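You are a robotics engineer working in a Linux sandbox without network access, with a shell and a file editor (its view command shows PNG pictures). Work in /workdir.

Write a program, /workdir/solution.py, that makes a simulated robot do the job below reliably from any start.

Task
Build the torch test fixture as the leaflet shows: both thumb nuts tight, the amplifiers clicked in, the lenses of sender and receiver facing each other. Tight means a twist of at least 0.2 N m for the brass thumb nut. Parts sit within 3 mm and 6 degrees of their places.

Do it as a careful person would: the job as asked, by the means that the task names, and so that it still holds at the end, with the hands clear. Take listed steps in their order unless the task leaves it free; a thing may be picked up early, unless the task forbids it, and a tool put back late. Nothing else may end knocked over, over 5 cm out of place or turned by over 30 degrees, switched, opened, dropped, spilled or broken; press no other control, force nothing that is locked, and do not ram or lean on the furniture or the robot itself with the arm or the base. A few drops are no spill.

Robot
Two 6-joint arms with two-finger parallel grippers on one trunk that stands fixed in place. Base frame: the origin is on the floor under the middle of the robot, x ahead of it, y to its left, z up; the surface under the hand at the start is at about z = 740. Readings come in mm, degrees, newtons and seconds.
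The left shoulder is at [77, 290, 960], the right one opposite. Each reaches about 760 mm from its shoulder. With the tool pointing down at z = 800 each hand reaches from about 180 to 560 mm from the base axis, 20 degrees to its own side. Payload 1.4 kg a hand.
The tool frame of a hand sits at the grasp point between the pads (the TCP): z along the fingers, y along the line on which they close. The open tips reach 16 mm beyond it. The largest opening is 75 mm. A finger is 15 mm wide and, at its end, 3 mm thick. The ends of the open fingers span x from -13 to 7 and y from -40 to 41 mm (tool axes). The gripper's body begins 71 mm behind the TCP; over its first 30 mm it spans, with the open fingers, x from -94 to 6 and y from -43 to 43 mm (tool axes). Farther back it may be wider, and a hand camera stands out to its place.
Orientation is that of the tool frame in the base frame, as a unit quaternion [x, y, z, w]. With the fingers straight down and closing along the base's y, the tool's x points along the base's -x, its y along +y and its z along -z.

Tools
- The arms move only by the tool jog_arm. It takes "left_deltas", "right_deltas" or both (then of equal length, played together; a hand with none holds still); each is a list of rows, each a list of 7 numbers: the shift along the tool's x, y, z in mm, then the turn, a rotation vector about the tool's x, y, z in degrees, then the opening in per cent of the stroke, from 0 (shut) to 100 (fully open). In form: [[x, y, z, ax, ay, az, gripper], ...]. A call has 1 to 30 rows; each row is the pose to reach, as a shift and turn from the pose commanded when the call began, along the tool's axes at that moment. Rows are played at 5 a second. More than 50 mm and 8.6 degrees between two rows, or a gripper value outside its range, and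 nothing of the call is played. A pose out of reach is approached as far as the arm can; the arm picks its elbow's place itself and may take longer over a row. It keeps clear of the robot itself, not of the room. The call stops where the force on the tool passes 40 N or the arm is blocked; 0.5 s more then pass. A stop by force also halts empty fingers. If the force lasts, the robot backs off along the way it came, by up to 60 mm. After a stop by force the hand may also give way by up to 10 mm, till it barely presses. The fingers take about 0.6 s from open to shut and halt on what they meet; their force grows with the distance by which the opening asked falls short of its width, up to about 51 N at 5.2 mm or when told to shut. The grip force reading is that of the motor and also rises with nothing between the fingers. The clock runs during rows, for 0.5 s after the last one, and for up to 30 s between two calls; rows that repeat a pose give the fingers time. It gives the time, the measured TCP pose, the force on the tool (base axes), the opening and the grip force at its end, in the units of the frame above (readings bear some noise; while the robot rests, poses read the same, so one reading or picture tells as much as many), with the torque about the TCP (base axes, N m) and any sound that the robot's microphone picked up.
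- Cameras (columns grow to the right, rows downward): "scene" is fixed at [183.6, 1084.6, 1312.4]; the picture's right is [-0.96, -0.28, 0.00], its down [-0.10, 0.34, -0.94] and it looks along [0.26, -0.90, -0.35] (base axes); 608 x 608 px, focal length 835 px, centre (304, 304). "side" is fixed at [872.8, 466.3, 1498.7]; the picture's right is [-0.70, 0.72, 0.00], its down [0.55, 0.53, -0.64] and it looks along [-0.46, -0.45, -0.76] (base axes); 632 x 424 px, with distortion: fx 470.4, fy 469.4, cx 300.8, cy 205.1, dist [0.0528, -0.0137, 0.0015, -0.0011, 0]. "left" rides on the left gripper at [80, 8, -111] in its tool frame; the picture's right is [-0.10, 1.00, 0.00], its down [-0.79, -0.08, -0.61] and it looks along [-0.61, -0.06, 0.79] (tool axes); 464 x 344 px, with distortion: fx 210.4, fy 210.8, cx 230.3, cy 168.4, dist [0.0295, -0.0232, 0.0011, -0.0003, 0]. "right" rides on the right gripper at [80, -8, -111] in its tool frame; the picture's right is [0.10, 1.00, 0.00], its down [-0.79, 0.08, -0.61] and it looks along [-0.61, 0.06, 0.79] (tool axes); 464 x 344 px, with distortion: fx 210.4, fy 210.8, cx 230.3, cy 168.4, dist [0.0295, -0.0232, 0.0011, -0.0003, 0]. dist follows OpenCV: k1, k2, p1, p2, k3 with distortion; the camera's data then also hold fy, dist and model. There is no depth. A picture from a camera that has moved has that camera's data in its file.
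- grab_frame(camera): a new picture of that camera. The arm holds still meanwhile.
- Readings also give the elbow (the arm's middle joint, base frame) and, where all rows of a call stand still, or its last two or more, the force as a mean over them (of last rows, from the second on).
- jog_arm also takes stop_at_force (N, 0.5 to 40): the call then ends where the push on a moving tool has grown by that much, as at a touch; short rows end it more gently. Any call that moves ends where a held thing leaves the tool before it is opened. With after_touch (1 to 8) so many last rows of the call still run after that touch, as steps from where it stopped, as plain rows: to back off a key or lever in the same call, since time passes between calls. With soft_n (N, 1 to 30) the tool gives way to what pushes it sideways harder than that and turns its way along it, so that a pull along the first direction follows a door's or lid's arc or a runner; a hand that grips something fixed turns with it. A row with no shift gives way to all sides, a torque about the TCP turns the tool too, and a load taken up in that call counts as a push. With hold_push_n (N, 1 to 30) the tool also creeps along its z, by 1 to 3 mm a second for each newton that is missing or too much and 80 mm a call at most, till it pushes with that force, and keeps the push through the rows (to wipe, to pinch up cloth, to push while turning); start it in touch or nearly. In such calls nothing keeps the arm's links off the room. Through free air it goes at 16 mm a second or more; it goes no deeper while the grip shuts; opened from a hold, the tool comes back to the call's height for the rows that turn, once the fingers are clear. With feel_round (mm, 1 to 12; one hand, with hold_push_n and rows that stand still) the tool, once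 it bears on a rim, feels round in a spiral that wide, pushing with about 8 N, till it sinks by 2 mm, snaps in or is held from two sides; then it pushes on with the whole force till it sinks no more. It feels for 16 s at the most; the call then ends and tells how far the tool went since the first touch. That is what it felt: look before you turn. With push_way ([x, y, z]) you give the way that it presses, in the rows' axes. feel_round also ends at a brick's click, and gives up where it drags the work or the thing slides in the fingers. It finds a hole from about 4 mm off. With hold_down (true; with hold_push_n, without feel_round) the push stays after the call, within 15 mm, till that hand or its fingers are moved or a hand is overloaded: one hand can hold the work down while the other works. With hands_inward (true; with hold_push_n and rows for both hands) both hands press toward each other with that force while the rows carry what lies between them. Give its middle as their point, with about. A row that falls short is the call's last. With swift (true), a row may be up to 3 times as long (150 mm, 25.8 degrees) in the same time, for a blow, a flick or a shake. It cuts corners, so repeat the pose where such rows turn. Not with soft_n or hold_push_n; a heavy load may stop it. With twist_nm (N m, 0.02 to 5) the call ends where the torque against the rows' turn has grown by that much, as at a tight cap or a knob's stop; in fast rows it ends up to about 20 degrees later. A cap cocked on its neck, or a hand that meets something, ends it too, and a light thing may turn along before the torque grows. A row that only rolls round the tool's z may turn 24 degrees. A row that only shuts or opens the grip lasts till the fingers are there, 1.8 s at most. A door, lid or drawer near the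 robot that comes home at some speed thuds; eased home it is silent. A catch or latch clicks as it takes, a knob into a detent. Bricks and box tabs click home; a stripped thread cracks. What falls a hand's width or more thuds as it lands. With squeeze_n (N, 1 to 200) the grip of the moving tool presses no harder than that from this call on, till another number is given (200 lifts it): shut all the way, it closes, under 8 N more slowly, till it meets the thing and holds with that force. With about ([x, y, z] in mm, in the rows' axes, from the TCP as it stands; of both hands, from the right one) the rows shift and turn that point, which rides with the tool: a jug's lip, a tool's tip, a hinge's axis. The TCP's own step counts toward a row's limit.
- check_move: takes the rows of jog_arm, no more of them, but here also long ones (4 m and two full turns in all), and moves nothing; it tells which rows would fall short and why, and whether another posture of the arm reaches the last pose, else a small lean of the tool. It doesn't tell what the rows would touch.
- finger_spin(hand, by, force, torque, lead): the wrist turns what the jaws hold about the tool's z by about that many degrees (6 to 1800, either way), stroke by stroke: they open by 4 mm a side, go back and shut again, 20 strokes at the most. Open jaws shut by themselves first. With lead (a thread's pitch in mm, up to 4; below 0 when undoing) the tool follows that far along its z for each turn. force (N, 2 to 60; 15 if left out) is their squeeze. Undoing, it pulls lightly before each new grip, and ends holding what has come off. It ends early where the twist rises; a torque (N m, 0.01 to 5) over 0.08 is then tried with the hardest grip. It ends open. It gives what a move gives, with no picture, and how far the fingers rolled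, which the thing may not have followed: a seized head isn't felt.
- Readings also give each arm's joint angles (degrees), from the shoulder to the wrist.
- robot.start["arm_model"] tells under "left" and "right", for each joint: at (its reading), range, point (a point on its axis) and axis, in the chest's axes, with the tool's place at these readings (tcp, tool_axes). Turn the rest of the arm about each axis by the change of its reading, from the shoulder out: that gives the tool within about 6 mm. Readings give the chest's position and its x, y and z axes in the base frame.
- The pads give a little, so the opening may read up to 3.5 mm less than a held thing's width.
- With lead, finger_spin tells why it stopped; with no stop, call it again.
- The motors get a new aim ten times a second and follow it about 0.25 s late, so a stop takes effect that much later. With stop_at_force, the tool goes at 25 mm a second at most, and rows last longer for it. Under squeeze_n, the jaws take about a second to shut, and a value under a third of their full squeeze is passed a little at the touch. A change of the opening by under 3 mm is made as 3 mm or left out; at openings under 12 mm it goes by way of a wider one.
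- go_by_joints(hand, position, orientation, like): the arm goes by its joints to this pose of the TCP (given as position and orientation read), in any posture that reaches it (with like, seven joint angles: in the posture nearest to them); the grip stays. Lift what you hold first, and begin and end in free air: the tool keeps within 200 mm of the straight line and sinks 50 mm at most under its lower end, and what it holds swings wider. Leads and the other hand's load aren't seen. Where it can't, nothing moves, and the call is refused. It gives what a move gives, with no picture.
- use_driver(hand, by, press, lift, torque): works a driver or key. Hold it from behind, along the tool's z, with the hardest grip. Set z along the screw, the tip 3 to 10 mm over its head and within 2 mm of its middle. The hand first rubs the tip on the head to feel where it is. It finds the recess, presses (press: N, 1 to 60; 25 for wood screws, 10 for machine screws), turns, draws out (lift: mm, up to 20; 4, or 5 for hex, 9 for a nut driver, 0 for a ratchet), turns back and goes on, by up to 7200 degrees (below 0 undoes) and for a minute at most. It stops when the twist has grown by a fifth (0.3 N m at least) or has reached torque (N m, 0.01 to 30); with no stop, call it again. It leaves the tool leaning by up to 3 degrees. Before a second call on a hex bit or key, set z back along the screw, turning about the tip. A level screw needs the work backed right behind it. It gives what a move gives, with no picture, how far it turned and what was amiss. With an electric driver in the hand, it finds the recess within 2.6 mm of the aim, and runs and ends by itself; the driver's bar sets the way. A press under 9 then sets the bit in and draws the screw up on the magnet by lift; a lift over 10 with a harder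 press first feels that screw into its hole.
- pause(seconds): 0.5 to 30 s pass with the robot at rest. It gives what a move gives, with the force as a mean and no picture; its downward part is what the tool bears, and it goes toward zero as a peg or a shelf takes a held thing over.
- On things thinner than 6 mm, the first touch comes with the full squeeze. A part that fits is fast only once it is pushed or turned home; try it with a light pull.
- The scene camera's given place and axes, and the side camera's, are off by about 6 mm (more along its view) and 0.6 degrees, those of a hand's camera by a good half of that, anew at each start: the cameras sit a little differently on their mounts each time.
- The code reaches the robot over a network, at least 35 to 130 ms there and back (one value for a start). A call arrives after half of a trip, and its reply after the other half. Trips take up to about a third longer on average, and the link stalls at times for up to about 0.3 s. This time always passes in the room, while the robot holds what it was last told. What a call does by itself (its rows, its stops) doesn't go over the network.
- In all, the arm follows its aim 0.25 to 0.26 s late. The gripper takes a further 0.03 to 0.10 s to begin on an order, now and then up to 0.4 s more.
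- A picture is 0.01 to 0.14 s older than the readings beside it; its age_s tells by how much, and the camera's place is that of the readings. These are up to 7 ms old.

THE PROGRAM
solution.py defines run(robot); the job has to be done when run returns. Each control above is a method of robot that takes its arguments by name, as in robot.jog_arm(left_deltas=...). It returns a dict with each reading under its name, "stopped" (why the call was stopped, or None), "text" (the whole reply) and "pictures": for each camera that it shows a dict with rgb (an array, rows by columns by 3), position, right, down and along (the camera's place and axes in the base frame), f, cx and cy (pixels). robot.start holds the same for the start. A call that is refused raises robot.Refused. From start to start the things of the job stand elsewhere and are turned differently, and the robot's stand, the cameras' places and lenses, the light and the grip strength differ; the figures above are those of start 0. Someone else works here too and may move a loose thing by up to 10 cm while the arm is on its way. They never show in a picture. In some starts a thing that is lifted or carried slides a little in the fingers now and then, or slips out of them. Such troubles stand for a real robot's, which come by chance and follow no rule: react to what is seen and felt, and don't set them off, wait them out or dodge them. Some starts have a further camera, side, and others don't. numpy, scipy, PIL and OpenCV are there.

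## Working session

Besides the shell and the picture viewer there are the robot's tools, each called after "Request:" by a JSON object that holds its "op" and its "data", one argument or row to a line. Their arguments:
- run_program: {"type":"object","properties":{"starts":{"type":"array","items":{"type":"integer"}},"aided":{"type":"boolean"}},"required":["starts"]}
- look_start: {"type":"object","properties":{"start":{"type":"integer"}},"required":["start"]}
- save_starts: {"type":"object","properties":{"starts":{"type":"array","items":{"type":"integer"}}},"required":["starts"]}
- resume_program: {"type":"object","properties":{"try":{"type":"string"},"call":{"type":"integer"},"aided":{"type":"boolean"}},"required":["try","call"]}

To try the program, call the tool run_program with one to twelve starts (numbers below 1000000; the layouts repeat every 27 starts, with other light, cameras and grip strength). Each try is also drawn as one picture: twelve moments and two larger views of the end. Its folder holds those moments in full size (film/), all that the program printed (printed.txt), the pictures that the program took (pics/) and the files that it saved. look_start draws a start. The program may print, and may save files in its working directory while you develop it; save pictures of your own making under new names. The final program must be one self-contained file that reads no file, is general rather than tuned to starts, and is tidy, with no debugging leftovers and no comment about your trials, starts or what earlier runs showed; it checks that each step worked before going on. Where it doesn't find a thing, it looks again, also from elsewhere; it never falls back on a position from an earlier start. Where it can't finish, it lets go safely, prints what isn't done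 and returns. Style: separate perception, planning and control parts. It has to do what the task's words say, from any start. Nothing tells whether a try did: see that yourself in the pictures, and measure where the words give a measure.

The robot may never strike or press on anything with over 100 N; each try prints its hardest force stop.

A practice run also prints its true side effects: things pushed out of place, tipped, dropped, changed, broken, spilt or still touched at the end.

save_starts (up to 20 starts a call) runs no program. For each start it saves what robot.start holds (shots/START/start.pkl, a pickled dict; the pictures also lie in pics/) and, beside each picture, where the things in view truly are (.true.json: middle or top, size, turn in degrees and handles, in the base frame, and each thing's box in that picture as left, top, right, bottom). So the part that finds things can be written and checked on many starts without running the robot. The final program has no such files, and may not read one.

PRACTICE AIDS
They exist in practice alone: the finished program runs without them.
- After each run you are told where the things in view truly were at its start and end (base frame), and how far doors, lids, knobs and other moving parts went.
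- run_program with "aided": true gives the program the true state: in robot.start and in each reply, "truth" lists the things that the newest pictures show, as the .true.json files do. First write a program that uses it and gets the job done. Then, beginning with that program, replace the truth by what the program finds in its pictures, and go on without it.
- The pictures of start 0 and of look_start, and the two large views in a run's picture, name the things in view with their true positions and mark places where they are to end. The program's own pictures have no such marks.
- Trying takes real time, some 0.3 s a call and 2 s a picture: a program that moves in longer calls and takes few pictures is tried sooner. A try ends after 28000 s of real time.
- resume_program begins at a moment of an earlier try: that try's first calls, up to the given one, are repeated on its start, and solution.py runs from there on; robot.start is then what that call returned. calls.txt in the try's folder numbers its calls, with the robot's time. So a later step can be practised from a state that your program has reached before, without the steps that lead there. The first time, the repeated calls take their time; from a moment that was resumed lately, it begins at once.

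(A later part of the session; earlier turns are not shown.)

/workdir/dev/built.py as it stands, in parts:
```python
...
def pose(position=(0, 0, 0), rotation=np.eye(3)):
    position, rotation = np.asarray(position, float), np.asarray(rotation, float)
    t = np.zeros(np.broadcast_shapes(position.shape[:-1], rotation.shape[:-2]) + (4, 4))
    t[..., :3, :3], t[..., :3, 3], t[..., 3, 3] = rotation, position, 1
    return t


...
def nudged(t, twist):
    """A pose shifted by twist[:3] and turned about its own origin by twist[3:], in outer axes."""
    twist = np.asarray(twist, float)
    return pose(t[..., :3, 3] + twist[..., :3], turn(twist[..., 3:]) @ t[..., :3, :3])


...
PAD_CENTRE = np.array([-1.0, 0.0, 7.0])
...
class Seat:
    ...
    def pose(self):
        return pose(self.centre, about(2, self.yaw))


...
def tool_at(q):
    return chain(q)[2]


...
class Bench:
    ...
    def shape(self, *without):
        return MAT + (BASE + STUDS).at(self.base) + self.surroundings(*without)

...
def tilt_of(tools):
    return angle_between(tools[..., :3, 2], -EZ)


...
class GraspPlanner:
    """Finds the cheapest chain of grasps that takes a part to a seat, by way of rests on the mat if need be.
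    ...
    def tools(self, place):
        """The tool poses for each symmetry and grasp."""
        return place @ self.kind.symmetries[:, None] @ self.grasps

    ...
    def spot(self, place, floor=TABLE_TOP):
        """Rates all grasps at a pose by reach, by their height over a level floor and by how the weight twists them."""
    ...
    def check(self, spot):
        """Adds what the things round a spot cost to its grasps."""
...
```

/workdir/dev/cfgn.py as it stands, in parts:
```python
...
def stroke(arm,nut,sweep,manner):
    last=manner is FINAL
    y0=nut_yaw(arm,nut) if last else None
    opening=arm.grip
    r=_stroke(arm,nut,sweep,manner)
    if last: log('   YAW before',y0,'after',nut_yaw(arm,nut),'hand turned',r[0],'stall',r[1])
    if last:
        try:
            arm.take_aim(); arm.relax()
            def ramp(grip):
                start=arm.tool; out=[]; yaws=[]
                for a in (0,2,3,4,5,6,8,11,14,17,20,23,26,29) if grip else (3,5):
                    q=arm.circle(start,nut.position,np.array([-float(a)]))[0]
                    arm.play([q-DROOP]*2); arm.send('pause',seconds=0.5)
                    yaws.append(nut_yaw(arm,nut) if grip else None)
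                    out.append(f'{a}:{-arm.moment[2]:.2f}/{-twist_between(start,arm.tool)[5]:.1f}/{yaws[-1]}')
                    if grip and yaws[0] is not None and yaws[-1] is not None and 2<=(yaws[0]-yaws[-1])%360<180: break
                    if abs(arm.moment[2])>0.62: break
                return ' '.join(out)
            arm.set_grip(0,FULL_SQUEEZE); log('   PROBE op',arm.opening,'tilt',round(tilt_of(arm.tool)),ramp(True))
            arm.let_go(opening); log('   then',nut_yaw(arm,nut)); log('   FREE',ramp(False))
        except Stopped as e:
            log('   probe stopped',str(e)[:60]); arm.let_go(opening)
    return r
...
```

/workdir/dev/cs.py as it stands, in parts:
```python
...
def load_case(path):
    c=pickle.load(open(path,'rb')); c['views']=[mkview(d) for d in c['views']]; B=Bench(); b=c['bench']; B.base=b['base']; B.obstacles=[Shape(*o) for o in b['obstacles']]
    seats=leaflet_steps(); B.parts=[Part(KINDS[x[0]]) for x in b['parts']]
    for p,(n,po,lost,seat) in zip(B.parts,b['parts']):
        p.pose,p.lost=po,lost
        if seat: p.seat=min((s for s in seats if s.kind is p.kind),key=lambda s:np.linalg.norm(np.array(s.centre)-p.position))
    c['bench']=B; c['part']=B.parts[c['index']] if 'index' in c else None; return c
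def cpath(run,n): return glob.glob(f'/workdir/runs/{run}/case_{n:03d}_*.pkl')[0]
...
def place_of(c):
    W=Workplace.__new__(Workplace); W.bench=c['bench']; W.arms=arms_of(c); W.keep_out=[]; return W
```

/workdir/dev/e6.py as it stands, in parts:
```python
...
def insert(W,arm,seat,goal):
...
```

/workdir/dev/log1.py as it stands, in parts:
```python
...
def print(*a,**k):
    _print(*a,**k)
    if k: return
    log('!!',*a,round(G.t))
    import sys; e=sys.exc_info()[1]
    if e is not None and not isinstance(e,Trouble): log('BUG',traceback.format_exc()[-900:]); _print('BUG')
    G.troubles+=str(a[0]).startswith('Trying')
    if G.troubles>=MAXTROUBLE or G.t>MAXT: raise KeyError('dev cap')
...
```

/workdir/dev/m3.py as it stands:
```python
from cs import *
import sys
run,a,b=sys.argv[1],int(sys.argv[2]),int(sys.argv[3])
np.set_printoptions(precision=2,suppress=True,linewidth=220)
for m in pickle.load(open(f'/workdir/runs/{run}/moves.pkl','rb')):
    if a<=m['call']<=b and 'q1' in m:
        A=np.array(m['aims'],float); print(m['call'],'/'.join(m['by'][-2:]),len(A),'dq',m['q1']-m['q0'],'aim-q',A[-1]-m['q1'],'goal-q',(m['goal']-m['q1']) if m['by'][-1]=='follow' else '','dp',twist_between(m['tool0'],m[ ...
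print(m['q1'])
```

View /workdir/v/t1.png

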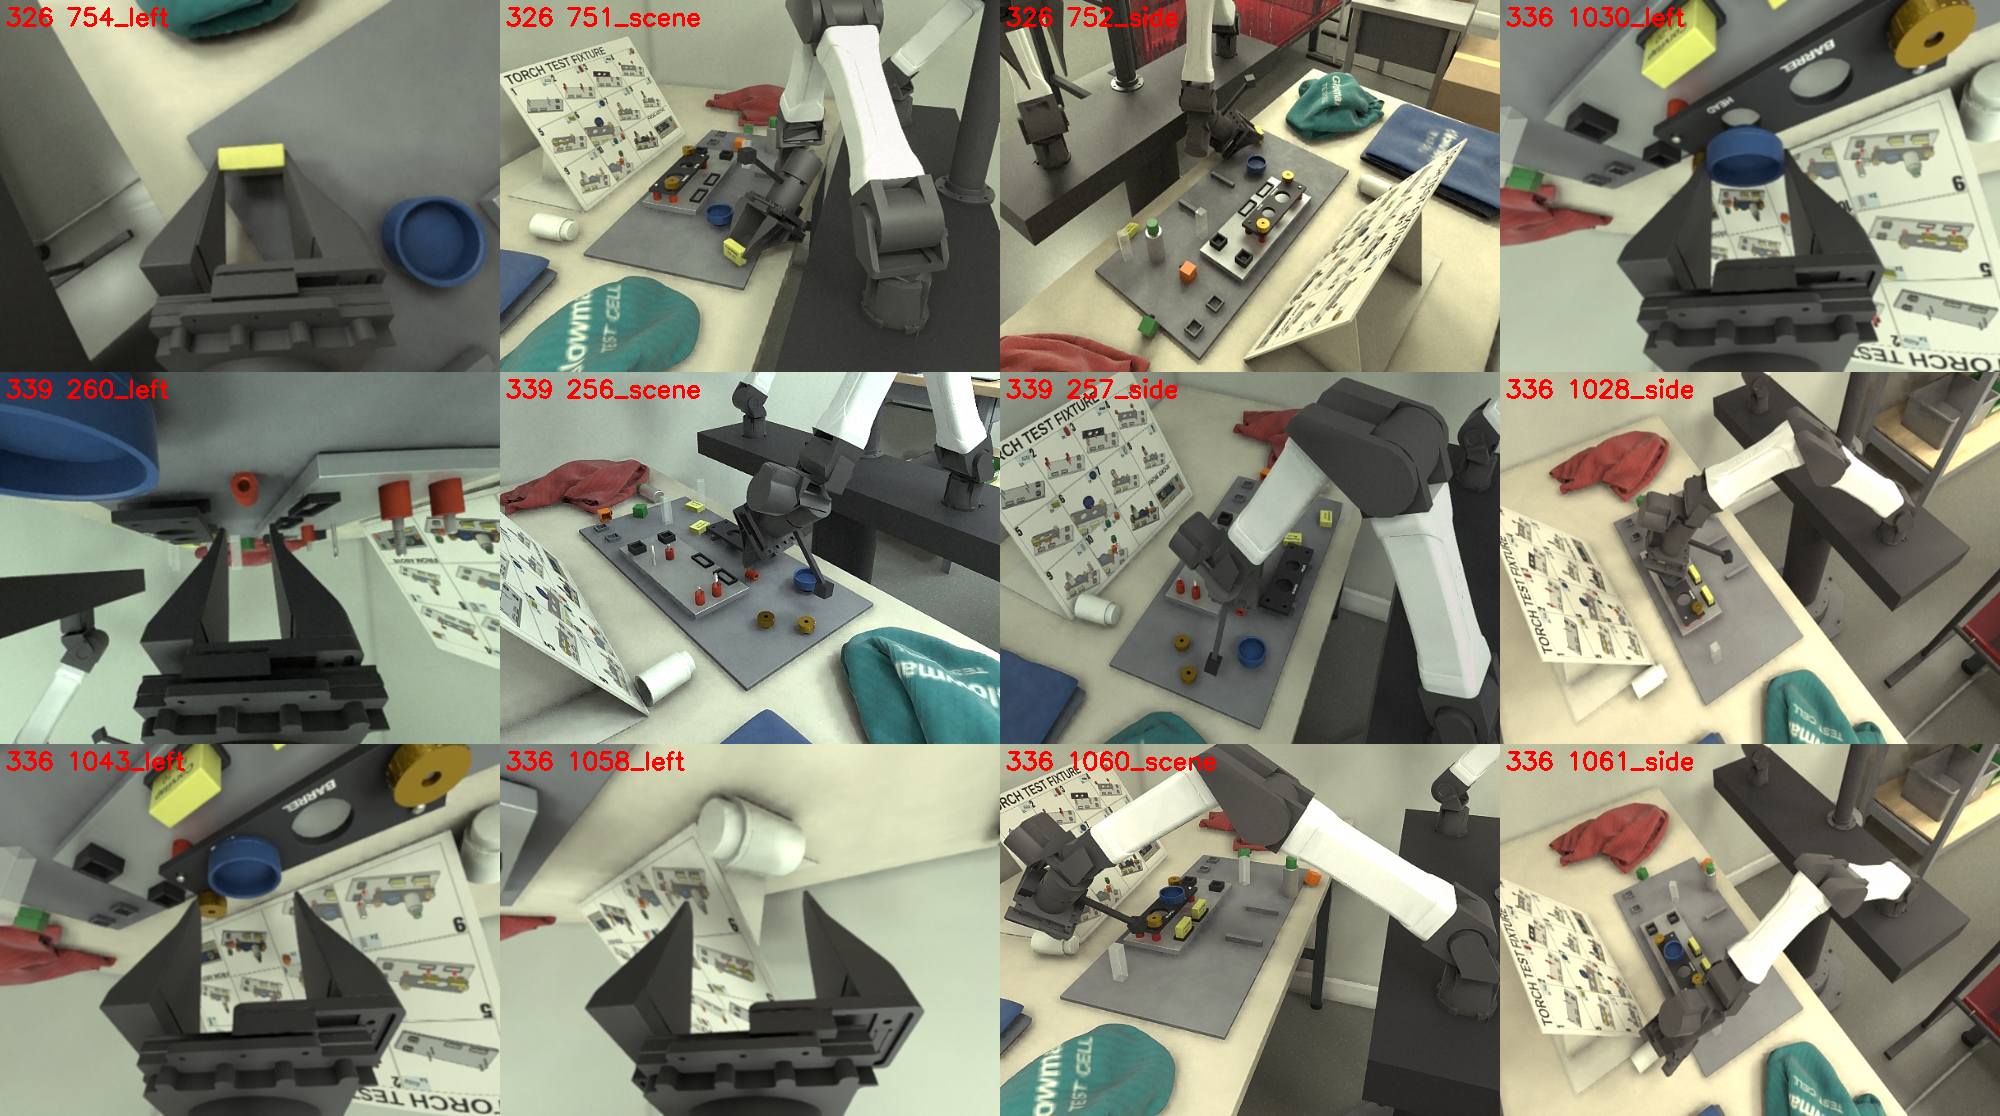

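```bash
cd /workdir/dev && export OMP_NUM_THREADS=1; cp built.py /tmp/built_old.py; head -12 load.py; python3 m3.py 038_start326 713 719 | cut -c1-260; echo; python3 m3.py 038_start339 244 252 | cut -c1-260; echo; python3 m3.py 038_start336 1002 1009 | cut -c1-260; python3 m3.py 038_start336 1019 1028 | cut -c1-260; grep -a "glide\|STOP\|failed\|^ pick\|^!!" ../runs/038_start341/log.txt | grep -a -B1 -A1 "glide\|STOP\|failed" | cut -c1-200
```

```text
import glob,sys,types
src=''.join(open(f).read()+'\n\n' for f in sorted(glob.glob('/workdir/src/*.py')))
open('/workdir/dev/built.py','w').write(src)
sys.path.insert(0,'/workdir/dev')
from built import *
from geo import pics,sheet,start,pickle,json
def overlay(v,E,s=3,col=(255,0,255),im=None):
    if im is None: im=cv2.resize(v.raw,None,fx=s,fy=s,interpolation=cv2.INTER_CUBIC)
    P=E.points if hasattr(E,'points') else E
    for u in v.project(P): cv2.circle(im,tuple(np.round(((u+.5)*s-.5)*16).astype(int).tolist()),12,col,-1,cv2.LINE_AA,4)
    return im
713 reach/follow 5 dq [-0.25  1.82 -3.88  3.87 -0.68 -1.6 ] aim-q [-0.18 -0.33  0.2  -0.65 -0.34  0.35] goal-q [-0.19 -0.15  0.45 -0.78 -0.2   0.35] dp [ 3.5 -7.2  4. ]
714 rise/follow 13 dq [-0.09  1.28 -0.48  0.83 -0.75 -0.51] aim-q [ 0.09  1.86  0.22 -0.68  0.62  0.51] goal-q [ 0.09  2.04  0.48 -0.83  0.75  0.51] dp [-0.5  2.6 -2. ]
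715 rise/follow 12 dq [-0.23  0.64 -0.81  1.37 -1.   -0.5 ] aim-q [ 0.23  2.1   0.56 -1.22  0.87  0.49] goal-q [ 0.23  2.29  0.81 -1.37  1.    0.5 ] dp [ 0.9 -0.4  2.6]
716 rise/follow 13 dq [-0.44  0.96 -1.14  1.92 -1.27 -0.9 ] aim-q [ 0.44  2.49  0.89 -1.76  1.14  0.9 ] goal-q [ 0.44  2.68  1.14 -1.92  1.27  0.9 ] dp [ 0.4 -1.1  3.2]
717 release/let_go 4 dq [-0.11 -0.19  0.    0.3   0.11  0.12] aim-q [ 0.11  0.04 -0.25 -0.3  -0.11 -0.12] goal-q  dp [-0.6 -0.4  1.2]
718 withdraw/follow 5 dq [ 0.04 -3.15 -0.04  4.19 -0.07 -0.33] aim-q [ 0.1  -0.   -0.22 -0.94  0.06  0.2 ] goal-q [ 0.1   0.15  0.03 -0.94  0.06  0.2 ] dp [-0.7  0.7 22.8]
[-15.5  -35.09  99.51  81.06   0.3    0.72]

244 reach/follow 10 dq [ 0.4   3.15  0.46 -3.87  1.85 -0.43] aim-q [ 0.17  1.12  0.36 -0.58 -0.72 -0.01] goal-q [ 0.17  1.29  0.62 -0.59 -0.76 -0.01] dp [  3.4   1.1 -26.1]
245 reach/follow 6 dq [ 0.02  0.89 -1.52  0.43  0.03  0.03] aim-q [ 0.15  0.23  1.88 -1.01 -0.76 -0.04] goal-q [ 0.15  0.4   2.14 -1.02 -0.8  -0.04] dp [ 1.1  0.4 -1.4]
246 reach/follow 6 dq [-0.02 -0.34  0.86 -0.97  0.15  0.01] aim-q [ 0.17  0.57  1.02 -0.04 -0.91 -0.06] goal-q [ 0.17  0.74  1.28 -0.05 -0.95 -0.06] dp [ 1.  -0.2 -0.7]
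247 rise/follow 18 dq [-0.06  0.87 -1.11  0.19  0.38  0.25] aim-q [ 0.06  1.53  2.13 -0.17 -0.34 -0.25] goal-q [ 0.06  1.7   2.39 -0.19 -0.38 -0.25] dp [ 0.6 -1.  -2.1]
248 rise/follow 17 dq [ 0.09  0.35 -0.4   0.2   1.18  0.51] aim-q [-0.09  1.32  2.53 -0.18 -1.13 -0.51] goal-q [-0.09  1.49  2.79 -0.2  -1.18 -0.51] dp [ 0.3 -1.   1.6]
249 rise/follow 18 dq [ 0.21 -0.21  1.18 -1.01  1.49  0.81] aim-q [-0.21  1.94  1.35  1.03 -1.45 -0.81] goal-q [-0.21  2.11  1.61  1.01 -1.49 -0.81] dp [ 0.2 -0.3  0.3]
250 release/let_go 4 dq [ 0.02  0.17 -0.7   1.12  0.11  0.1 ] aim-q [-0.02 -0.32  0.45 -1.12 -0.11 -0.1 ] goal-q  dp [-1.2 -0.2  2.3]
251 withdraw/follow 6 dq [ 0.04 -3.01  1.91  2.31  0.01  0.2 ] aim-q [-0.   -0.48  0.15 -1.06 -0.02  0.02] goal-q [-0.   -0.33  0.4  -1.06 -0.02  0.02] dp [-4.  -0.6 19.5]
[-15.23 -35.4  100.13  81.03  -0.41  -1.08]

1004 close_in/trim 11 dq [ 0.08 -0.01  0.01  0.43  1.72 -1.01] aim-q [-0.08 -0.14 -0.26 -0.19 -0.19 -0.1 ] goal-q  dp [-1.8 -4.8 -1.2]
1005 reach/follow 6 dq [-0.48  2.32  0.1  -3.83 -2.13  0.94] aim-q [-0.16  0.43 -0.35  1.    0.23 -0.13] goal-q [-0.16  0.58 -0.1   1.    0.23 -0.13] dp [  5.6   1.3 -15.8]
1006 reach/follow 5 dq [-0.01  0.27 -0.1   1.3   0.4  -0.12] aim-q [-0.15  0.13 -0.15 -0.44 -0.16 -0.01] goal-q [-0.15  0.28  0.1  -0.44 -0.16 -0.01] dp [-5.  -0.8 -5.6]
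1007 close_in/relax 1 dq [ 0.08 -0.02 -0.    0.01  0.01  0.09] aim-q [-0.08 -0.13 -0.25 -0.01 -0.01 -0.09] goal-q  dp [0.1 0.9 0.3]
1009 recover/let_go 4 dq [ 0.05 -0.03  0.04  0.01  0.02 -0.03] aim-q [-0.05 -0.12 -0.29 -0.01 -0.02  0.03] goal-q  dp [-0.1  0.5  0.1]
[-15.08 -35.2   99.76  80.97  -0.61  -0.91]
1020 reach/follow 5 dq [ 0.36  2.57  0.02 -1.78  1.72  2.03] aim-q [ 0.07 -0.2  -0.27  0.46 -0.19 -0.4 ] goal-q [ 0.07 -0.05 -0.02  0.46 -0.19 -0.4 ] dp [ -2.5   0.7 -22.8]
1021 reach/follow 7 dq [-1.32  2.56  0.01 -3.71 -1.33 -1.49] aim-q [-0.09  0.23 -0.26  0.6   0.17  0.02] goal-q [-0.09  0.38 -0.01  0.6   0.17  0.02] dp [  4.1 -11.5 -19.4]
1022 reach/follow 4 dq [0.01 0.05 0.11 0.44 0.26 0.06] aim-q [-0.09  0.17 -0.36  0.12 -0.09 -0.04] goal-q [-0.09  0.32 -0.11  0.12 -0.09 -0.04] dp [-2.5 -0.7 -2.1]
1023 reach/follow 4 dq [-0.01 -0.01  0.04 -0.06 -0.23 -0.18] aim-q [-0.09  0.15 -0.29  0.05  0.1   0.13] goal-q [-0.09  0.3  -0.04  0.05  0.1   0.13] dp [ 0.2  0.4 -0.1]
1024 close_in/relax 1 dq [ 0.09 -0.05  0.06 -0.05  0.01 -0.01] aim-q [-0.09 -0.1  -0.31  0.05 -0.01  0.01] goal-q  dp [0.1 1.  0.3]
1026 withdraw/follow 16 dq [ 0.01 -5.27 -5.69 12.5   0.01 -0.01] aim-q [ 0.01 -4.64 -4.98  6.86  0.14 -0.01] goal-q [ 0.01 -4.26 -4.58  7.36  0.    0.02] dp [-0.4 -0.  64.8]
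[-15.08 -35.2   99.76  80.97  -0.61  -0.91]
 pick right [-168 112 756] cost 3.53 tilt 40 w 16  
  close_in failed right [-6.5 0.6 5.6] q [67.2 62.8 74.5 38.5 41.2 -94.3] want [-0.1 0.7 -0.0 -0.5 -1.2 -0.0] call 220
!! Trying again: the fingers do not get down to the part 404
 pick right [-168 112 756] cost 5.01 tilt 40 w 16  
  close_in failed right [-5.9 4.0 6.7] q [67.3 62.7 74.4 37.7 40.9 -94.2] want [-0.2 1.1 -0.7 0.9 -0.9 0.3] call 230
!! Trying again: the fingers do not get down to the part 416
--
 pick left [-4.7 166 757] cost 2.4 tilt 25 w 26  
   STOP stopped in row 4 (left hand): the torque grew by the amount asked; the commanded pose is now the measured one 1037.8 call 536
   STOP stopped in row 6 (left hand): the torque grew by the amount asked; the commanded pose is now the measured one 1047.7 call 542
   STOP stopped in row 12 (left hand): the torque grew by the amount asked; the commanded pose is now the measured one 1058.5 call 549
 pick left [104 172 753] cost 7.09 tilt 40 w 26  
 pick right [-172 -120 761] cost 3.72 tilt 33 w 26  
   STOP stopped in row 14 (right hand): the torque grew by the amount asked; the commanded pose is now the measured one 1541.4 call 776
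   STOP stopped in row 8 (right hand): the torque grew by the amount asked; the commanded pose is now the measured one 1565.7 call 795
 pick right [6.6 -299 753] cost 9.27 tilt 8 w 40  
--
 pick left [-121 223 784] cost 2.29 tilt 35 w 42  
   STOP stopped in row 10 (left hand): the force on the tool passed its limit at 40 N (the readings are from after the stop); the commanded pose is now the me 2171.6 call 1187
!! Trying again: stopped in row 10 (left hand): the force on the tool passed its limit at 40 N (the readings are from after the stop); the commanded pose is now the measured one 2172
 pick right [-79.9 -211 794] cost 2.85 tilt 45 w 22.4  
   STOP stopped in row 5 (right hand): the held thing left the tool; the commanded pose is now the measured one 2231.4 call 1226
   glide stopped in row 5 (right hand): right from [6.5 12.8 131 -10.1 -1.5 -2.7] to [33.1 48.1 51.4 34.8 2.1 2.1] at [6.4 -0.1 120 16.7 -1.6 -2.8] travel carry
!! Trying again: stopped in row 5 (right hand): the held thing left the tool; the commanded pose is now the measured one 2231
--
 pick right [-235 -91.7 752] cost 6.61 tilt 40 w 26  
  close_in failed right [-2.5 2.1 6.3] q [49.9 63.2 76.2 73.4 23.3 -30.5] want [0.1 0.6 0.7 -1.0 -0.2 -0.4] call 1461
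!! Trying again: the fingers do not get down to the part 2632
```

```bash
cd /workdir && sed -n '/^def finger_balls/,/^class Calibration/p' src/c_arm.py; sed -n '/^def find_leaflet/,$p' src/e_find.py; sed -n '/^def leaflet/,/^def /p' src/e_find.py src/b_things.py | head -30
```

```text
def finger_balls(profile, across):
    """Balls (x, y, z, radius) that fill a finger whose pad lies in y = 0, from rows of level, back and thickness."""
    levels, backs, thicknesses = np.array(profile).T
    balls = []
    for z in (14.7, 11, 7, 2, -4, -11, -20, -31, -44, -58):
        radius, back = np.interp(z, levels, thicknesses) / 2, np.interp(z, levels, backs)
        balls += [(x, radius, z, radius) for x in np.linspace(back + radius, 6.3 - radius, across)]
    return np.array(balls)


FINGER = finger_balls([(-58, -86, 23), (16, -8, 3)], 6)  # with the hollow behind its curved back
FINGERTIP = finger_balls([(-30, -26, 15), (-15, -17, 9), (0, -12, 5), (16, -8, 3)], 4)[:28]  # as it looks
PALM = np.array([(x, y, -73, 6) for x in (-88, 0) for y in (-38, -19, 0, 19, 38)]
                + [(x, y, -85, 17) for x in (-77, -44, -11) for y in (-27, 27)]
                + [(-44, 0, -112, 42), (-44, 0, -160, 42)], float)
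CAMERA_ARM = np.array([(80, 8, -111, 18), (54, 6, -120, 9), (32, 4, -124, 9), (12, 2, -128, 9)], float)
RADII = np.r_[FINGER, FINGER, PALM, CAMERA_ARM][:, 3]
FINGERS = np.arange(len(RADII)) < 2 * len(FINGER)
PIECES = np.repeat(range(4), [len(FINGER), len(FINGER), len(PALM), len(CAMERA_ARM)])


def gripper_balls(hand, opening):
    """The centres, in the tool's frame, of the balls that stand for the gripper at each opening."""
    centres = np.r_[FINGER, FINGER * (1, -1, 1, 1), PALM, CAMERA_ARM * (1, HANDS[hand], 1, 1)][:, :3]
    return centres + np.multiply.outer(np.asarray(opening) / 2, np.outer(np.array([1, -1, 0, 0])[PIECES], EY))


def ball_gaps(hand, tools, openings, scene, enough=12.0):
    """The room between the scene and each ball of the gripper at each pose, as far as it is less than enough."""
    centres, gaps = apply(tools, gripper_balls(hand, openings)), np.empty((len(tools), len(RADII)))
    for balls in (RADII < 20, RADII >= 20):
        gaps[:, balls] = scene.distance(centres[:, balls], enough + RADII[balls].max()) - RADII[balls]
    return np.minimum(gaps, enough)


WRIST_MOTORS = np.array([(-62, 0, 2, 41), (-60, 0, -22, 38), (0, 0, -74, 48)], float)  # balls on the wrist's link


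def motor_room(stand, tools, scene):
    """The room between the scene and the wrist's motors at each tool pose, as far as it is less than 32 mm."""
    points, axes, _ = chain(joints_for(inverse(stand) @ tools))
    wrists = stand @ pose(points[:, 4], np.stack([axes[:, 4], axes[:, 3], np.cross(axes[:, 4], axes[:, 3])], -1))
    return (scene.distance(apply(wrists, WRIST_MOTORS[:, :3]), 80.0) - WRIST_MOTORS[:, 3]).min(1)


BODY_ROOM, UPPER_ARM_RADIUS, WRIST_RADIUS = 4.0, 44.0, 45.0
HALF_HULL = np.array([(1, -1, 11, 10, 1), (-8, -3, -16, 21, 1), (-43, -5, -56, 35, 1), (-81, 12, -62, 19.5, 1),
                      (-3, 15, -60, 15.5, 1), (1, 13, -38, 10, 1), (-70, 15, -85, 29, 0), (-10, 23, -85, 16, 0)])
HULL = np.r_[HALF_HULL, HALF_HULL * (1, -1, 1, 1, -1),  # balls as x, y, z, radius, and the finger that they move with
             [(-44, 0, -133, 34, 0), (-44, 0, -172, 34, 0), (84, 9, -122, 19, 0), (54, 0, -129, 4, 0),
              (88, 0, -106, 3, 0)]]


def body_room(hand, postures, opening):
    """The room between a hand and the robot's stand or upper arm, as the robot reckons it to keep clear of itself."""
    points, _, tools = chain(postures)
    balls = (HULL[:, :3] + np.multiply.outer(np.asarray(opening) / 2, np.outer(HULL[:, 4], EY))) * (1, HANDS[hand], 1)
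    centres = np.concatenate([apply(tools, balls), points[:, 3:4]], 1)
    along, offsets = unit(points[:, 2:3] - points[:, 1:2]), centres - points[:, 1:2]
    offsets = offsets - along * np.clip(np.sum(offsets * along, -1, keepdims=True), 0, UPPER_ARM)
    gaps = np.minimum(ROBOT_STAND.distance(centres + foot(hand), 80.0),
                      np.linalg.norm(offsets, axis=-1) - UPPER_ARM_RADIUS)
    return np.minimum((gaps - np.r_[HULL[:, 3], WRIST_RADIUS]).min(1), 32)


def drag(q):
    """The degrees by which each joint trails its aim through friction."""
    return np.array([0.35, 0.35, 0.5, 0.7, 0.85, 0.82]) + np.abs(weight_torque(q)) * (0, 0.11, 0.08, 0.5, 0, 0)


class Calibration:
def find_leaflet(views):
    """The leaflet behind the mat, as the leaning plane on which the views show the same print."""
    def agreement(place, step):
        across = np.arange(-400, 401, step)
        grid = apply(place, np.stack(np.meshgrid([0], across, np.arange(15, 200, step)), -1).reshape(-1, 3))
        details = []
        for view, grey in zip(views, greys):
            pixels = view.project(grid).reshape(len(across), -1, 2)
            facing = unit(view.eye - grid) @ place[:3, 0] < -0.3
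            shown = np.uint8(view.shows(pixels) & (facing & (view.depth(grid) > 60)).reshape(len(across), -1))
            patch = view.sample(pixels, grey)
            detail = np.clip(cv2.GaussianBlur(patch, (0, 0), 0.8) - cv2.GaussianBlur(patch, (0, 0), 2.5), -0.08, 0.08)
            details.append(detail * cv2.erode(shown, np.ones((5, 5))))
        columns = np.sum(np.sum(details, 0) ** 2 - np.sum(np.square(details), 0), 1) * step ** 2
        return across, columns

    greys = [np.log(view.image(1.3).mean(2) + 5) for view in views]
    best = np.array([180.0, 0.0])
    for step, xs, yaws in ((8.0, range(-80, 81, 8), range(-20, 21, 4)), (4.0, range(-9, 10, 3), range(-3, 4))):
        best = max(best + list(itertools.product(xs, yaws)), key=lambda c: agreement(leaflet_pose(*c), step)[1].sum())
    across, columns = agreement(leaflet_pose(*best), 4.0)
    inked = np.minimum(columns, 0.3 * np.percentile(columns, 85))
    printed = np.convolve(inked, np.ones(int(LEAFLET_WIDTH / 4) - 10), "same")
    middle = np.mean(across[printed > 0.97 * printed.max()])
    return box(78, middle, 160, LEAFLET_WIDTH + 20, 0, LEAFLET_HEIGHT, "paper").at(leaflet_pose(*best))
def leaflet_pose(x, yaw):
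    return pose((x, 0, TABLE_TOP), about(2, yaw) @ about(1, LEAFLET_LEAN))


def find_leaflet(views):
def leaflet_steps():
    buffers = [Seat(BUFFER, (x, y, 772), top - BASE_TOP) for top, studs in
               ((SHORT_STUD_TOP, SHORT_STUDS), (LONG_STUD_TOP, LONG_STUDS)) for x, y in studs]
    plate = Seat(PLATE, (16, 40, 786), 23)
    holder = Seat(HOLDER, (16, 68, 814), 12, plate)
    posts = [Seat(POST, (x, y, 795), 14) for x, y in SOCKETS]
    return (buffers + [plate] + [Seat(NUT, (x, y, 799), 15) for x, y in LONG_STUDS]
            + [Seat(AMPLIFIER, (x, y, 775.5), 6, steepest=38) for x, y in SLOTS]
            + [Seat(NEST, (16, 12, 792.5), 11.5, plate), holder, Seat(GAUGE, (16, 68, 841), 55, holder, stray=16)]
            + posts[::-1]
            + [Seat(RECEIVER, (*SOCKETS[1], 828), 13, posts[1], 180), Seat(SENDER, (*SOCKETS[0], 828), 13, posts[0])])
```

```bash
cd /workdir/dev && export OMP_NUM_THREADS=1; cat > sd.py <<'E'
from cs import *
out=[]
for f in sorted(glob.glob('/workdir/runs/03[3-8]*/moves.pkl')):
    M=pickle.load(open(f,'rb'))
    for i,m in enumerate(M):
        if 'set_down' in m['by'] and m['by'][-1]=='let_go':
            R=[]; j=i-1
            while 'rise' in M[j]['by']: R.insert(0,M[j]); j-=1
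            if not R or 'q1' not in R[-1]: continue
            z=lambda q:tool_at(np.array(q,float))[2,3]
            out.append((z(R[-1]['q1'])-z(R[-1]['goal'])-1.5,len(R),f.split('/')[-2],m['call'],[round(z(r['q0'])-z(r['goal'])-1.5,1) for r in R]))
out.sort(reverse=True); print(len(out))
for o in out[:22]: print(round(o[0],1),*o[1:])
print(np.percentile([o[0] for o in out],[50,80,90,95]))
E
python3 sd.py; cat > hg.py <<'E'
from cs import *
import built
for n in (73,77):
    c=load_case(cpath('038_start336',n)); W=place_of(c); p=c['part']; p.pose=c['result']
    print(n,p.position,p.pose[:3,2],'leaflet',W.bench.obstacles[-1].centre,W.bench.obstacles[-1].axes[0][:,1])
    for room in (12,8):
      for touch in (1.5,4):
        built.FINGER_ROOM,built.TIP_TOUCH=room,touch
        for skew in (0,13,-13,26,-26,40,-40):
            P=GraspPlanner(W.arms,W.bench,p,True,0.4*abs(skew)); s=P.spot(nudged(p.pose,np.r_[np.zeros(5),skew])); a=np.isfinite(s.costs).sum(); P.check(s)
            if a:
                h,sy,g=np.unravel_index(np.argmin(s.costs),s.costs.shape); t=P.tools(s.pose)[sy,g]
                print('  room',room,'touch',touch,'skew',skew,'reach',a,'fit',np.isfinite(s.costs).sum(),'best',round(float(s.costs.min()),2),'w',P.widths[g],'z',(P.grasps[g]@pose(PAD_CENTRE))[2,3].round(),'tilt',tilt_of(t).round(),'ytilt',t[2,1].round(2))
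E
python3 hg.py
```

```text
253
24.1 3 038_start339 250 [np.float64(24.0), np.float64(22.0), np.float64(23.7)]
18.5 3 038_start333 976 [np.float64(13.2), np.float64(12.9), np.float64(15.2)]
16.5 3 038_start326 717 [np.float64(12.0), np.float64(10.3), np.float64(13.1)]
15.5 3 038_start326 1004 [np.float64(11.6), np.float64(10.3), np.float64(12.6)]
15.3 3 036_start281 835 [np.float64(13.1), np.float64(10.1), np.float64(12.2)]
14.4 3 036_start281 615 [np.float64(12.7), np.float64(9.0), np.float64(11.3)]
13.9 3 038_start333 1034 [np.float64(12.4), np.float64(10.6), np.float64(11.9)]
13.8 3 038_start326 949 [np.float64(12.5), np.float64(9.5), np.float64(11.2)]
12.0 3 038_start335 628 [np.float64(13.3), np.float64(7.7), np.float64(9.5)]
11.7 3 036_start281 774 [np.float64(12.4), np.float64(7.3), np.float64(9.4)]
11.2 3 038_start335 859 [np.float64(13.3), np.float64(7.5), np.float64(9.2)]
11.0 3 036_start281 805 [np.float64(13.2), np.float64(7.0), np.float64(9.2)]
10.5 3 038_start341 1593 [np.float64(12.3), np.float64(9.1), np.float64(9.6)]
10.1 3 038_start335 823 [np.float64(12.5), np.float64(7.2), np.float64(8.7)]
9.6 3 036_start281 646 [np.float64(13.0), np.float64(6.9), np.float64(8.0)]
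9.3 3 038_start335 892 [np.float64(12.4), np.float64(6.3), np.float64(7.6)]
8.9 3 038_start339 368 [np.float64(12.5), np.float64(11.8), np.float64(10.8)]
7.2 3 033_start268 786 [np.float64(10.7), np.float64(7.3), np.float64(7.3)]
7.1 3 036_start272 666 [np.float64(11.1), np.float64(7.4), np.float64(7.2)]
6.9 3 038_start344 835 [np.float64(11.4), np.float64(5.2), np.float64(6.1)]
6.8 3 038_start350 1339 [np.float64(7.4), np.float64(6.8), np.float64(6.8)]
6.7 3 036_start281 677 [np.float64(11.3), np.float64(5.4), np.float64(5.7)]
[ 0.7  1.8  5.  10.3]
73 [165.2 179.8 761.1] [ 1.  0. -0.] leaflet [[292.1 -37.8 828.4]] [-0.1  1.   0. ]
  room 12 touch 1.5 skew 0 reach 217 fit 12 best 1.56 w 33.4 z -34.0 tilt 47.0 ytilt -0.26
  room 12 touch 1.5 skew 13 reach 164 fit 10 best 1.71 w 33.4 z -36.0 tilt 48.0 ytilt -0.5
  room 12 touch 1.5 skew -13 reach 197 fit 0 best inf w 42.0 z 3.0 tilt 90.0 ytilt 0.0
  room 12 touch 1.5 skew 26 reach 96 fit 0 best inf w 42.0 z 3.0 tilt 90.0 ytilt 0.0
  room 12 touch 1.5 skew -26 reach 153 fit 17 best 1.41 w 33.4 z -34.0 tilt 45.0 ytilt 0.0
  room 12 touch 1.5 skew 40 reach 40 fit 0 best inf w 42.0 z 3.0 tilt 90.0 ytilt 0.0
  room 12 touch 1.5 skew -40 reach 93 fit 26 best 1.34 w 33.4 z -34.0 tilt 47.0 ytilt 0.26
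  room 12 touch 4 skew 0 reach 247 fit 12 best 1.56 w 33.4 z -34.0 tilt 47.0 ytilt -0.26
  room 12 touch 4 skew 13 reach 193 fit 10 best 1.61 w 33.4 z -36.0 tilt 48.0 ytilt -0.5
  room 12 touch 4 skew -13 reach 228 fit 0 best inf w 42.0 z 3.0 tilt 90.0 ytilt 0.0
  room 12 touch 4 skew 26 reach 149 fit 0 best inf w 42.0 z 3.0 tilt 90.0 ytilt 0.0
  room 12 touch 4 skew -26 reach 211 fit 18 best 1.41 w 33.4 z -34.0 tilt 45.0 ytilt 0.0
  room 12 touch 4 skew 40 reach 77 fit 0 best inf w 42.0 z 3.0 tilt 90.0 ytilt 0.0
  room 12 touch 4 skew -40 reach 137 fit 36 best 1.32 w 33.4 z -34.0 tilt 47.0 ytilt 0.26
  room 8 touch 1.5 skew 0 reach 223 fit 12 best 1.57 w 33.4 z -36.0 tilt 47.0 ytilt -0.26
  room 8 touch 1.5 skew 13 reach 177 fit 10 best 1.67 w 33.4 z -36.0 tilt 48.0 ytilt -0.5
  room 8 touch 1.5 skew -13 reach 206 fit 0 best inf w 42.0 z 3.0 tilt 90.0 ytilt 0.0
  room 8 touch 1.5 skew 26 reach 121 fit 0 best inf w 42.0 z 3.0 tilt 90.0 ytilt 0.0
  room 8 touch 1.5 skew -26 reach 177 fit 18 best 1.41 w 33.4 z -34.0 tilt 45.0 ytilt 0.0
  room 8 touch 1.5 skew 40 reach 45 fit 0 best inf w 42.0 z 3.0 tilt 90.0 ytilt 0.0
  room 8 touch 1.5 skew -40 reach 102 fit 28 best 1.35 w 33.4 z -34.0 tilt 47.0 ytilt 0.26
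  room 8 touch 4 skew 0 reach 267 fit 12 best 1.57 w 33.4 z -36.0 tilt 47.0 ytilt -0.26
  room 8 touch 4 skew 13 reach 216 fit 10 best 1.62 w 33.4 z -36.0 tilt 48.0 ytilt -0.5
  room 8 touch 4 skew -13 reach 253 fit 0 best inf w 42.0 z 3.0 tilt 90.0 ytilt 0.0
  room 8 touch 4 skew 26 reach 155 fit 2 best 2.5 w 33.4 z -34.0 tilt 50.0 ytilt -0.71
  room 8 touch 4 skew -26 reach 215 fit 18 best 1.41 w 33.4 z -34.0 tilt 45.0 ytilt 0.0
  room 8 touch 4 skew 40 reach 86 fit 0 best inf w 42.0 z 3.0 tilt 90.0 ytilt 0.0
  room 8 touch 4 skew -40 reach 148 fit 36 best 1.34 w 33.4 z -34.0 tilt 47.0 ytilt 0.26
77 [179.4 175.5 761. ] [ 1.  0. -0.] leaflet [[292.1 -37.8 828.4]] [-0.1  1.   0. ]
  room 12 touch 1.5 skew 0 reach 140 fit 0 best inf w 42.0 z 3.0 tilt 90.0 ytilt 0.0
  room 12 touch 1.5 skew 13 reach 103 fit 0 best inf w 42.0 z 3.0 tilt 90.0 ytilt 0.0
  room 12 touch 1.5 skew -13 reach 131 fit 0 best inf w 42.0 z 3.0 tilt 90.0 ytilt 0.0
  room 12 touch 1.5 skew 26 reach 53 fit 0 best inf w 42.0 z 3.0 tilt 90.0 ytilt 0.0
  room 12 touch 1.5 skew -26 reach 91 fit 0 best inf w 42.0 z 3.0 tilt 90.0 ytilt 0.0
  room 12 touch 1.5 skew 40 reach 18 fit 0 best inf w 42.0 z 3.0 tilt 90.0 ytilt 0.0
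  room 12 touch 1.5 skew -40 reach 56 fit 2 best 2.26 w 33.4 z -36.0 tilt 50.0 ytilt 0.0
  room 12 touch 4 skew 0 reach 159 fit 0 best inf w 42.0 z 3.0 tilt 90.0 ytilt 0.0
  room 12 touch 4 skew 13 reach 123 fit 0 best inf w 42.0 z 3.0 tilt 90.0 ytilt 0.0
  room 12 touch 4 skew -13 reach 153 fit 0 best inf w 42.0 z 3.0 tilt 90.0 ytilt 0.0
  room 12 touch 4 skew 26 reach 91 fit 0 best inf w 42.0 z 3.0 tilt 90.0 ytilt 0.0
  room 12 touch 4 skew -26 reach 134 fit 0 best inf w 42.0 z 3.0 tilt 90.0 ytilt 0.0
  room 12 touch 4 skew 40 reach 41 fit 0 best inf w 42.0 z 3.0 tilt 90.0 ytilt 0.0
  room 12 touch 4 skew -40 reach 87 fit 2 best 2.26 w 33.4 z -36.0 tilt 50.0 ytilt 0.0
  room 8 touch 1.5 skew 0 reach 144 fit 0 best inf w 42.0 z 3.0 tilt 90.0 ytilt 0.0
  room 8 touch 1.5 skew 13 reach 108 fit 0 best inf w 42.0 z 3.0 tilt 90.0 ytilt 0.0
  room 8 touch 1.5 skew -13 reach 137 fit 0 best inf w 42.0 z 3.0 tilt 90.0 ytilt 0.0
  room 8 touch 1.5 skew 26 reach 67 fit 0 best inf w 42.0 z 3.0 tilt 90.0 ytilt 0.0
  room 8 touch 1.5 skew -26 reach 105 fit 0 best inf w 42.0 z 3.0 tilt 90.0 ytilt 0.0
  room 8 touch 1.5 skew 40 reach 20 fit 0 best inf w 42.0 z 3.0 tilt 90.0 ytilt 0.0
  room 8 touch 1.5 skew -40 reach 64 fit 2 best 2.42 w 33.4 z -36.0 tilt 50.0 ytilt 0.0
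  room 8 touch 4 skew 0 reach 171 fit 0 best inf w 42.0 z 3.0 tilt 90.0 ytilt 0.0
  room 8 touch 4 skew 13 reach 138 fit 0 best inf w 42.0 z 3.0 tilt 90.0 ytilt 0.0
  room 8 touch 4 skew -13 reach 169 fit 0 best inf w 42.0 z 3.0 tilt 90.0 ytilt 0.0
  room 8 touch 4 skew 26 reach 96 fit 0 best inf w 42.0 z 3.0 tilt 90.0 ytilt 0.0
  room 8 touch 4 skew -26 reach 137 fit 0 best inf w 42.0 z 3.0 tilt 90.0 ytilt 0.0
  room 8 touch 4 skew 40 reach 44 fit 0 best inf w 42.0 z 3.0 tilt 90.0 ytilt 0.0
  room 8 touch 4 skew -40 reach 94 fit 2 best 2.42 w 33.4 z -36.0 tilt 50.0 ytilt 0.0
```

```bash
cd /workdir && python3 - <<'E'
import cv2,numpy as np
T=[]
L=[('339','274_left'),('339','271_scene'),('339','272_side')]
for s,n in L:
    im=cv2.imread(f'runs/038_start{s}/pics/{n}.png')
    if im.shape[0]==im.shape[1]: im=im[60:520]
    t=cv2.resize(im,(620,460)); cv2.putText(t,s+' '+n,(5,25),0,0.8,(0,0,255),2); T.append(t)
cv2.imwrite('v/t1.png',np.hstack(T))
E
for d in runs/038*; do grep -h -a "YAW before\|PROBE" $d/log.txt | sed 's/   YAW before//; s/hand turned//; s/   PROBE op//; s/\.0 / /g' | paste - - | cut -c1-230; done
```

```text
 80 after 72  21.22 stall True	 24.2 tilt 35 0:-0.09/-0.1/71 2:-0.26/0.1/71 3:-0.33/0.7/71 4:-0.38/1.1/71 5:-0.46/1.9/70 6:-0.45/2.9/69.0
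 93 after 88  21.1 stall True	 24.2 tilt 31 0:-0.06/-0.1/88 2:-0.28/0.1/88 3:-0.38/0.5/87 4:-0.45/1.1/87 5:-0.57/1.8/86.0
 -119 after -129  27.62 stall True	 24.4 tilt 15 0:-0.06/-0.0/-129 2:-0.29/0.2/-129 3:-0.34/0.6/-130 4:-0.49/1.2/-130 5:-0.47/2.0/-131.0
 30 after 25  32.35 stall False	 24.8 tilt 10 0:0.02/-0.0/25 2:-0.23/0.2/25 3:-0.37/0.6/25 4:-0.42/1.3/25 5:-0.44/2.1/24 6:-0.41/3.1/24 8:-0.36/5.5/23.0
 147 after 140  13.4 stall True	 24.2 tilt 15 0:-0.03/-0.0/140 2:-0.25/0.3/140 3:-0.35/0.5/140 4:-0.48/1.2/139 5:-0.50/1.8/139 6:-0.54/2.5/138.0
 173 after 173  6.75 stall True	 24.2 tilt 25 0:-0.04/-0.0/173 2:-0.19/0.5/173 3:-0.39/0.8/172 4:-0.44/1.4/172 5:-0.46/2.4/172 6:-0.51/3.3/171.0
 66 after 57  10.9 stall True	 24.8 tilt 10 0:-0.04/-0.0/57 2:-0.25/0.2/57 3:-0.36/0.4/57 4:-0.48/0.9/56 5:-0.54/1.6/55.0
 -162 after -169  7.35 stall True	 24.4 tilt 30 0:-0.07/0.0/-169 2:-0.30/0.3/-169 3:-0.37/0.6/-170 4:-0.40/1.2/-170 5:-0.46/1.9/-171.0
 -87 after -98  32.83 stall False	 24.3 tilt 5 0:0.03/0.0/-98 2:-0.17/0.3/-98 3:-0.26/0.7/-98 4:-0.28/1.5/-98 5:-0.34/2.4/-98 6:-0.39/3.5/-98 8:-0.41/4.8/-98 11:-0.58/6.6/-99 14:-0.67/8.7/-99.0
 -148 after -156  21.89 stall True	 24.3 tilt 30 0:-0.02/0.1/-156 2:-0.28/0.2/-156 3:-0.36/0.5/-156 4:-0.46/1.1/-157 5:-0.54/1.8/-157 6:-0.50/2.8/-158.0
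 113 after 106  18.58 stall True	 24.4 tilt 1 0:-0.05/-0.0/106 2:-0.20/0.2/106 3:-0.29/0.6/106 4:-0.38/1.0/105 5:-0.49/1.7/105 6:-0.49/2.2/104.0
 -6 after -10  28.64 stall True	 24.4 tilt 15 0:-0.04/0.0/-10 2:-0.27/0.2/-10 3:-0.35/0.5/-10 4:-0.51/1.1/-11 5:-0.48/1.7/-12.0
 162 after 155  10.26 stall True	 24.4 tilt 25 0:-0.04/-0.0/155 2:-0.31/0.2/155 3:-0.35/0.5/155 4:-0.48/1.7/154 5:-0.39/2.2/154 6:-0.45/2.9/153.0
 42 after 41  2.8 stall True	 24.9 tilt 45 0:-0.06/-0.0/41 2:-0.27/0.3/41 3:-0.30/0.9/40 4:-0.29/1.7/40 5:-0.37/2.4/40 6:-0.37/3.6/39.0
 79 after 69  22.33 stall True	 24.1 tilt 10 0:-0.04/-0.0/69 2:-0.24/0.2/69 3:-0.34/0.4/69 4:-0.46/1.0/69 5:-0.49/1.7/68 6:-0.50/2.4/67.0
 81 after 79  1.96 stall True	 24.5 tilt 30 0:-0.05/-0.0/79 2:-0.23/0.5/79 3:-0.30/0.9/78 4:-0.31/1.6/77.0
 -136 after -138  19.39 stall True	 24.2 tilt 31 0:-0.05/0.0/-138 2:-0.27/0.2/-138 3:-0.31/0.8/-138 4:-0.39/1.4/-139 5:-0.59/2.4/-140.0
 163 after 162  33.11 stall False	 24.7 tilt 36 0:0.02/0.1/162 2:-0.31/0.2/162 3:-0.40/0.4/162 4:-0.41/1.4/162 5:-0.43/2.4/161 6:-0.40/3.4/161 8:-0.36/5.6/161 11:-0.28/9.0/161 14:-0.21/12.3/161 17:-0.27/14.8/161 20:-0.44/17.1/161 
 -76 after -81  8.94 stall True	 24.5 tilt 0 0:-0.00/-0.1/-81 2:-0.27/0.2/-81 3:-0.37/0.5/-81 4:-0.40/1.0/-81 5:-0.47/1.7/-82 6:-0.52/2.3/-83.0
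 -1 after -2  3.83 stall True	 24.5 tilt 10 0:-0.04/-0.0/-2 2:-0.25/0.2/-2 3:-0.33/0.5/-2 4:-0.45/1.1/-2 5:-0.52/1.8/-3 6:-0.52/2.6/-4.0
 77 after 73  3.96 stall True	 24.3 tilt 30 0:-0.02/0.1/73 2:-0.30/0.5/73 3:-0.36/0.8/73 4:-0.42/1.3/72 5:-0.44/2.2/72 6:-0.43/3.0/71.0
 179 after 178  2.27 stall True	 24.2 tilt 41 0:-0.03/0.0/178 2:-0.27/0.4/178 3:-0.30/1.0/177 4:-0.31/1.8/177 5:-0.31/2.4/176.0
 -139 after -139  1.77 stall True	 24.8 tilt 30 0:-0.01/-0.0/-139 2:-0.25/0.3/-139 3:-0.30/0.8/-140 4:-0.30/1.6/-140 5:-0.44/2.4/-140 6:-0.42/3.3/-141.0
 -99 after -100  9.45 stall True	 24.2 tilt 51 0:-0.01/0.0/-100 2:-0.26/0.3/-100 3:-0.35/0.7/-101 4:-0.32/1.2/-101 5:-0.42/2.0/-101 6:-0.40/2.8/-102.0
```

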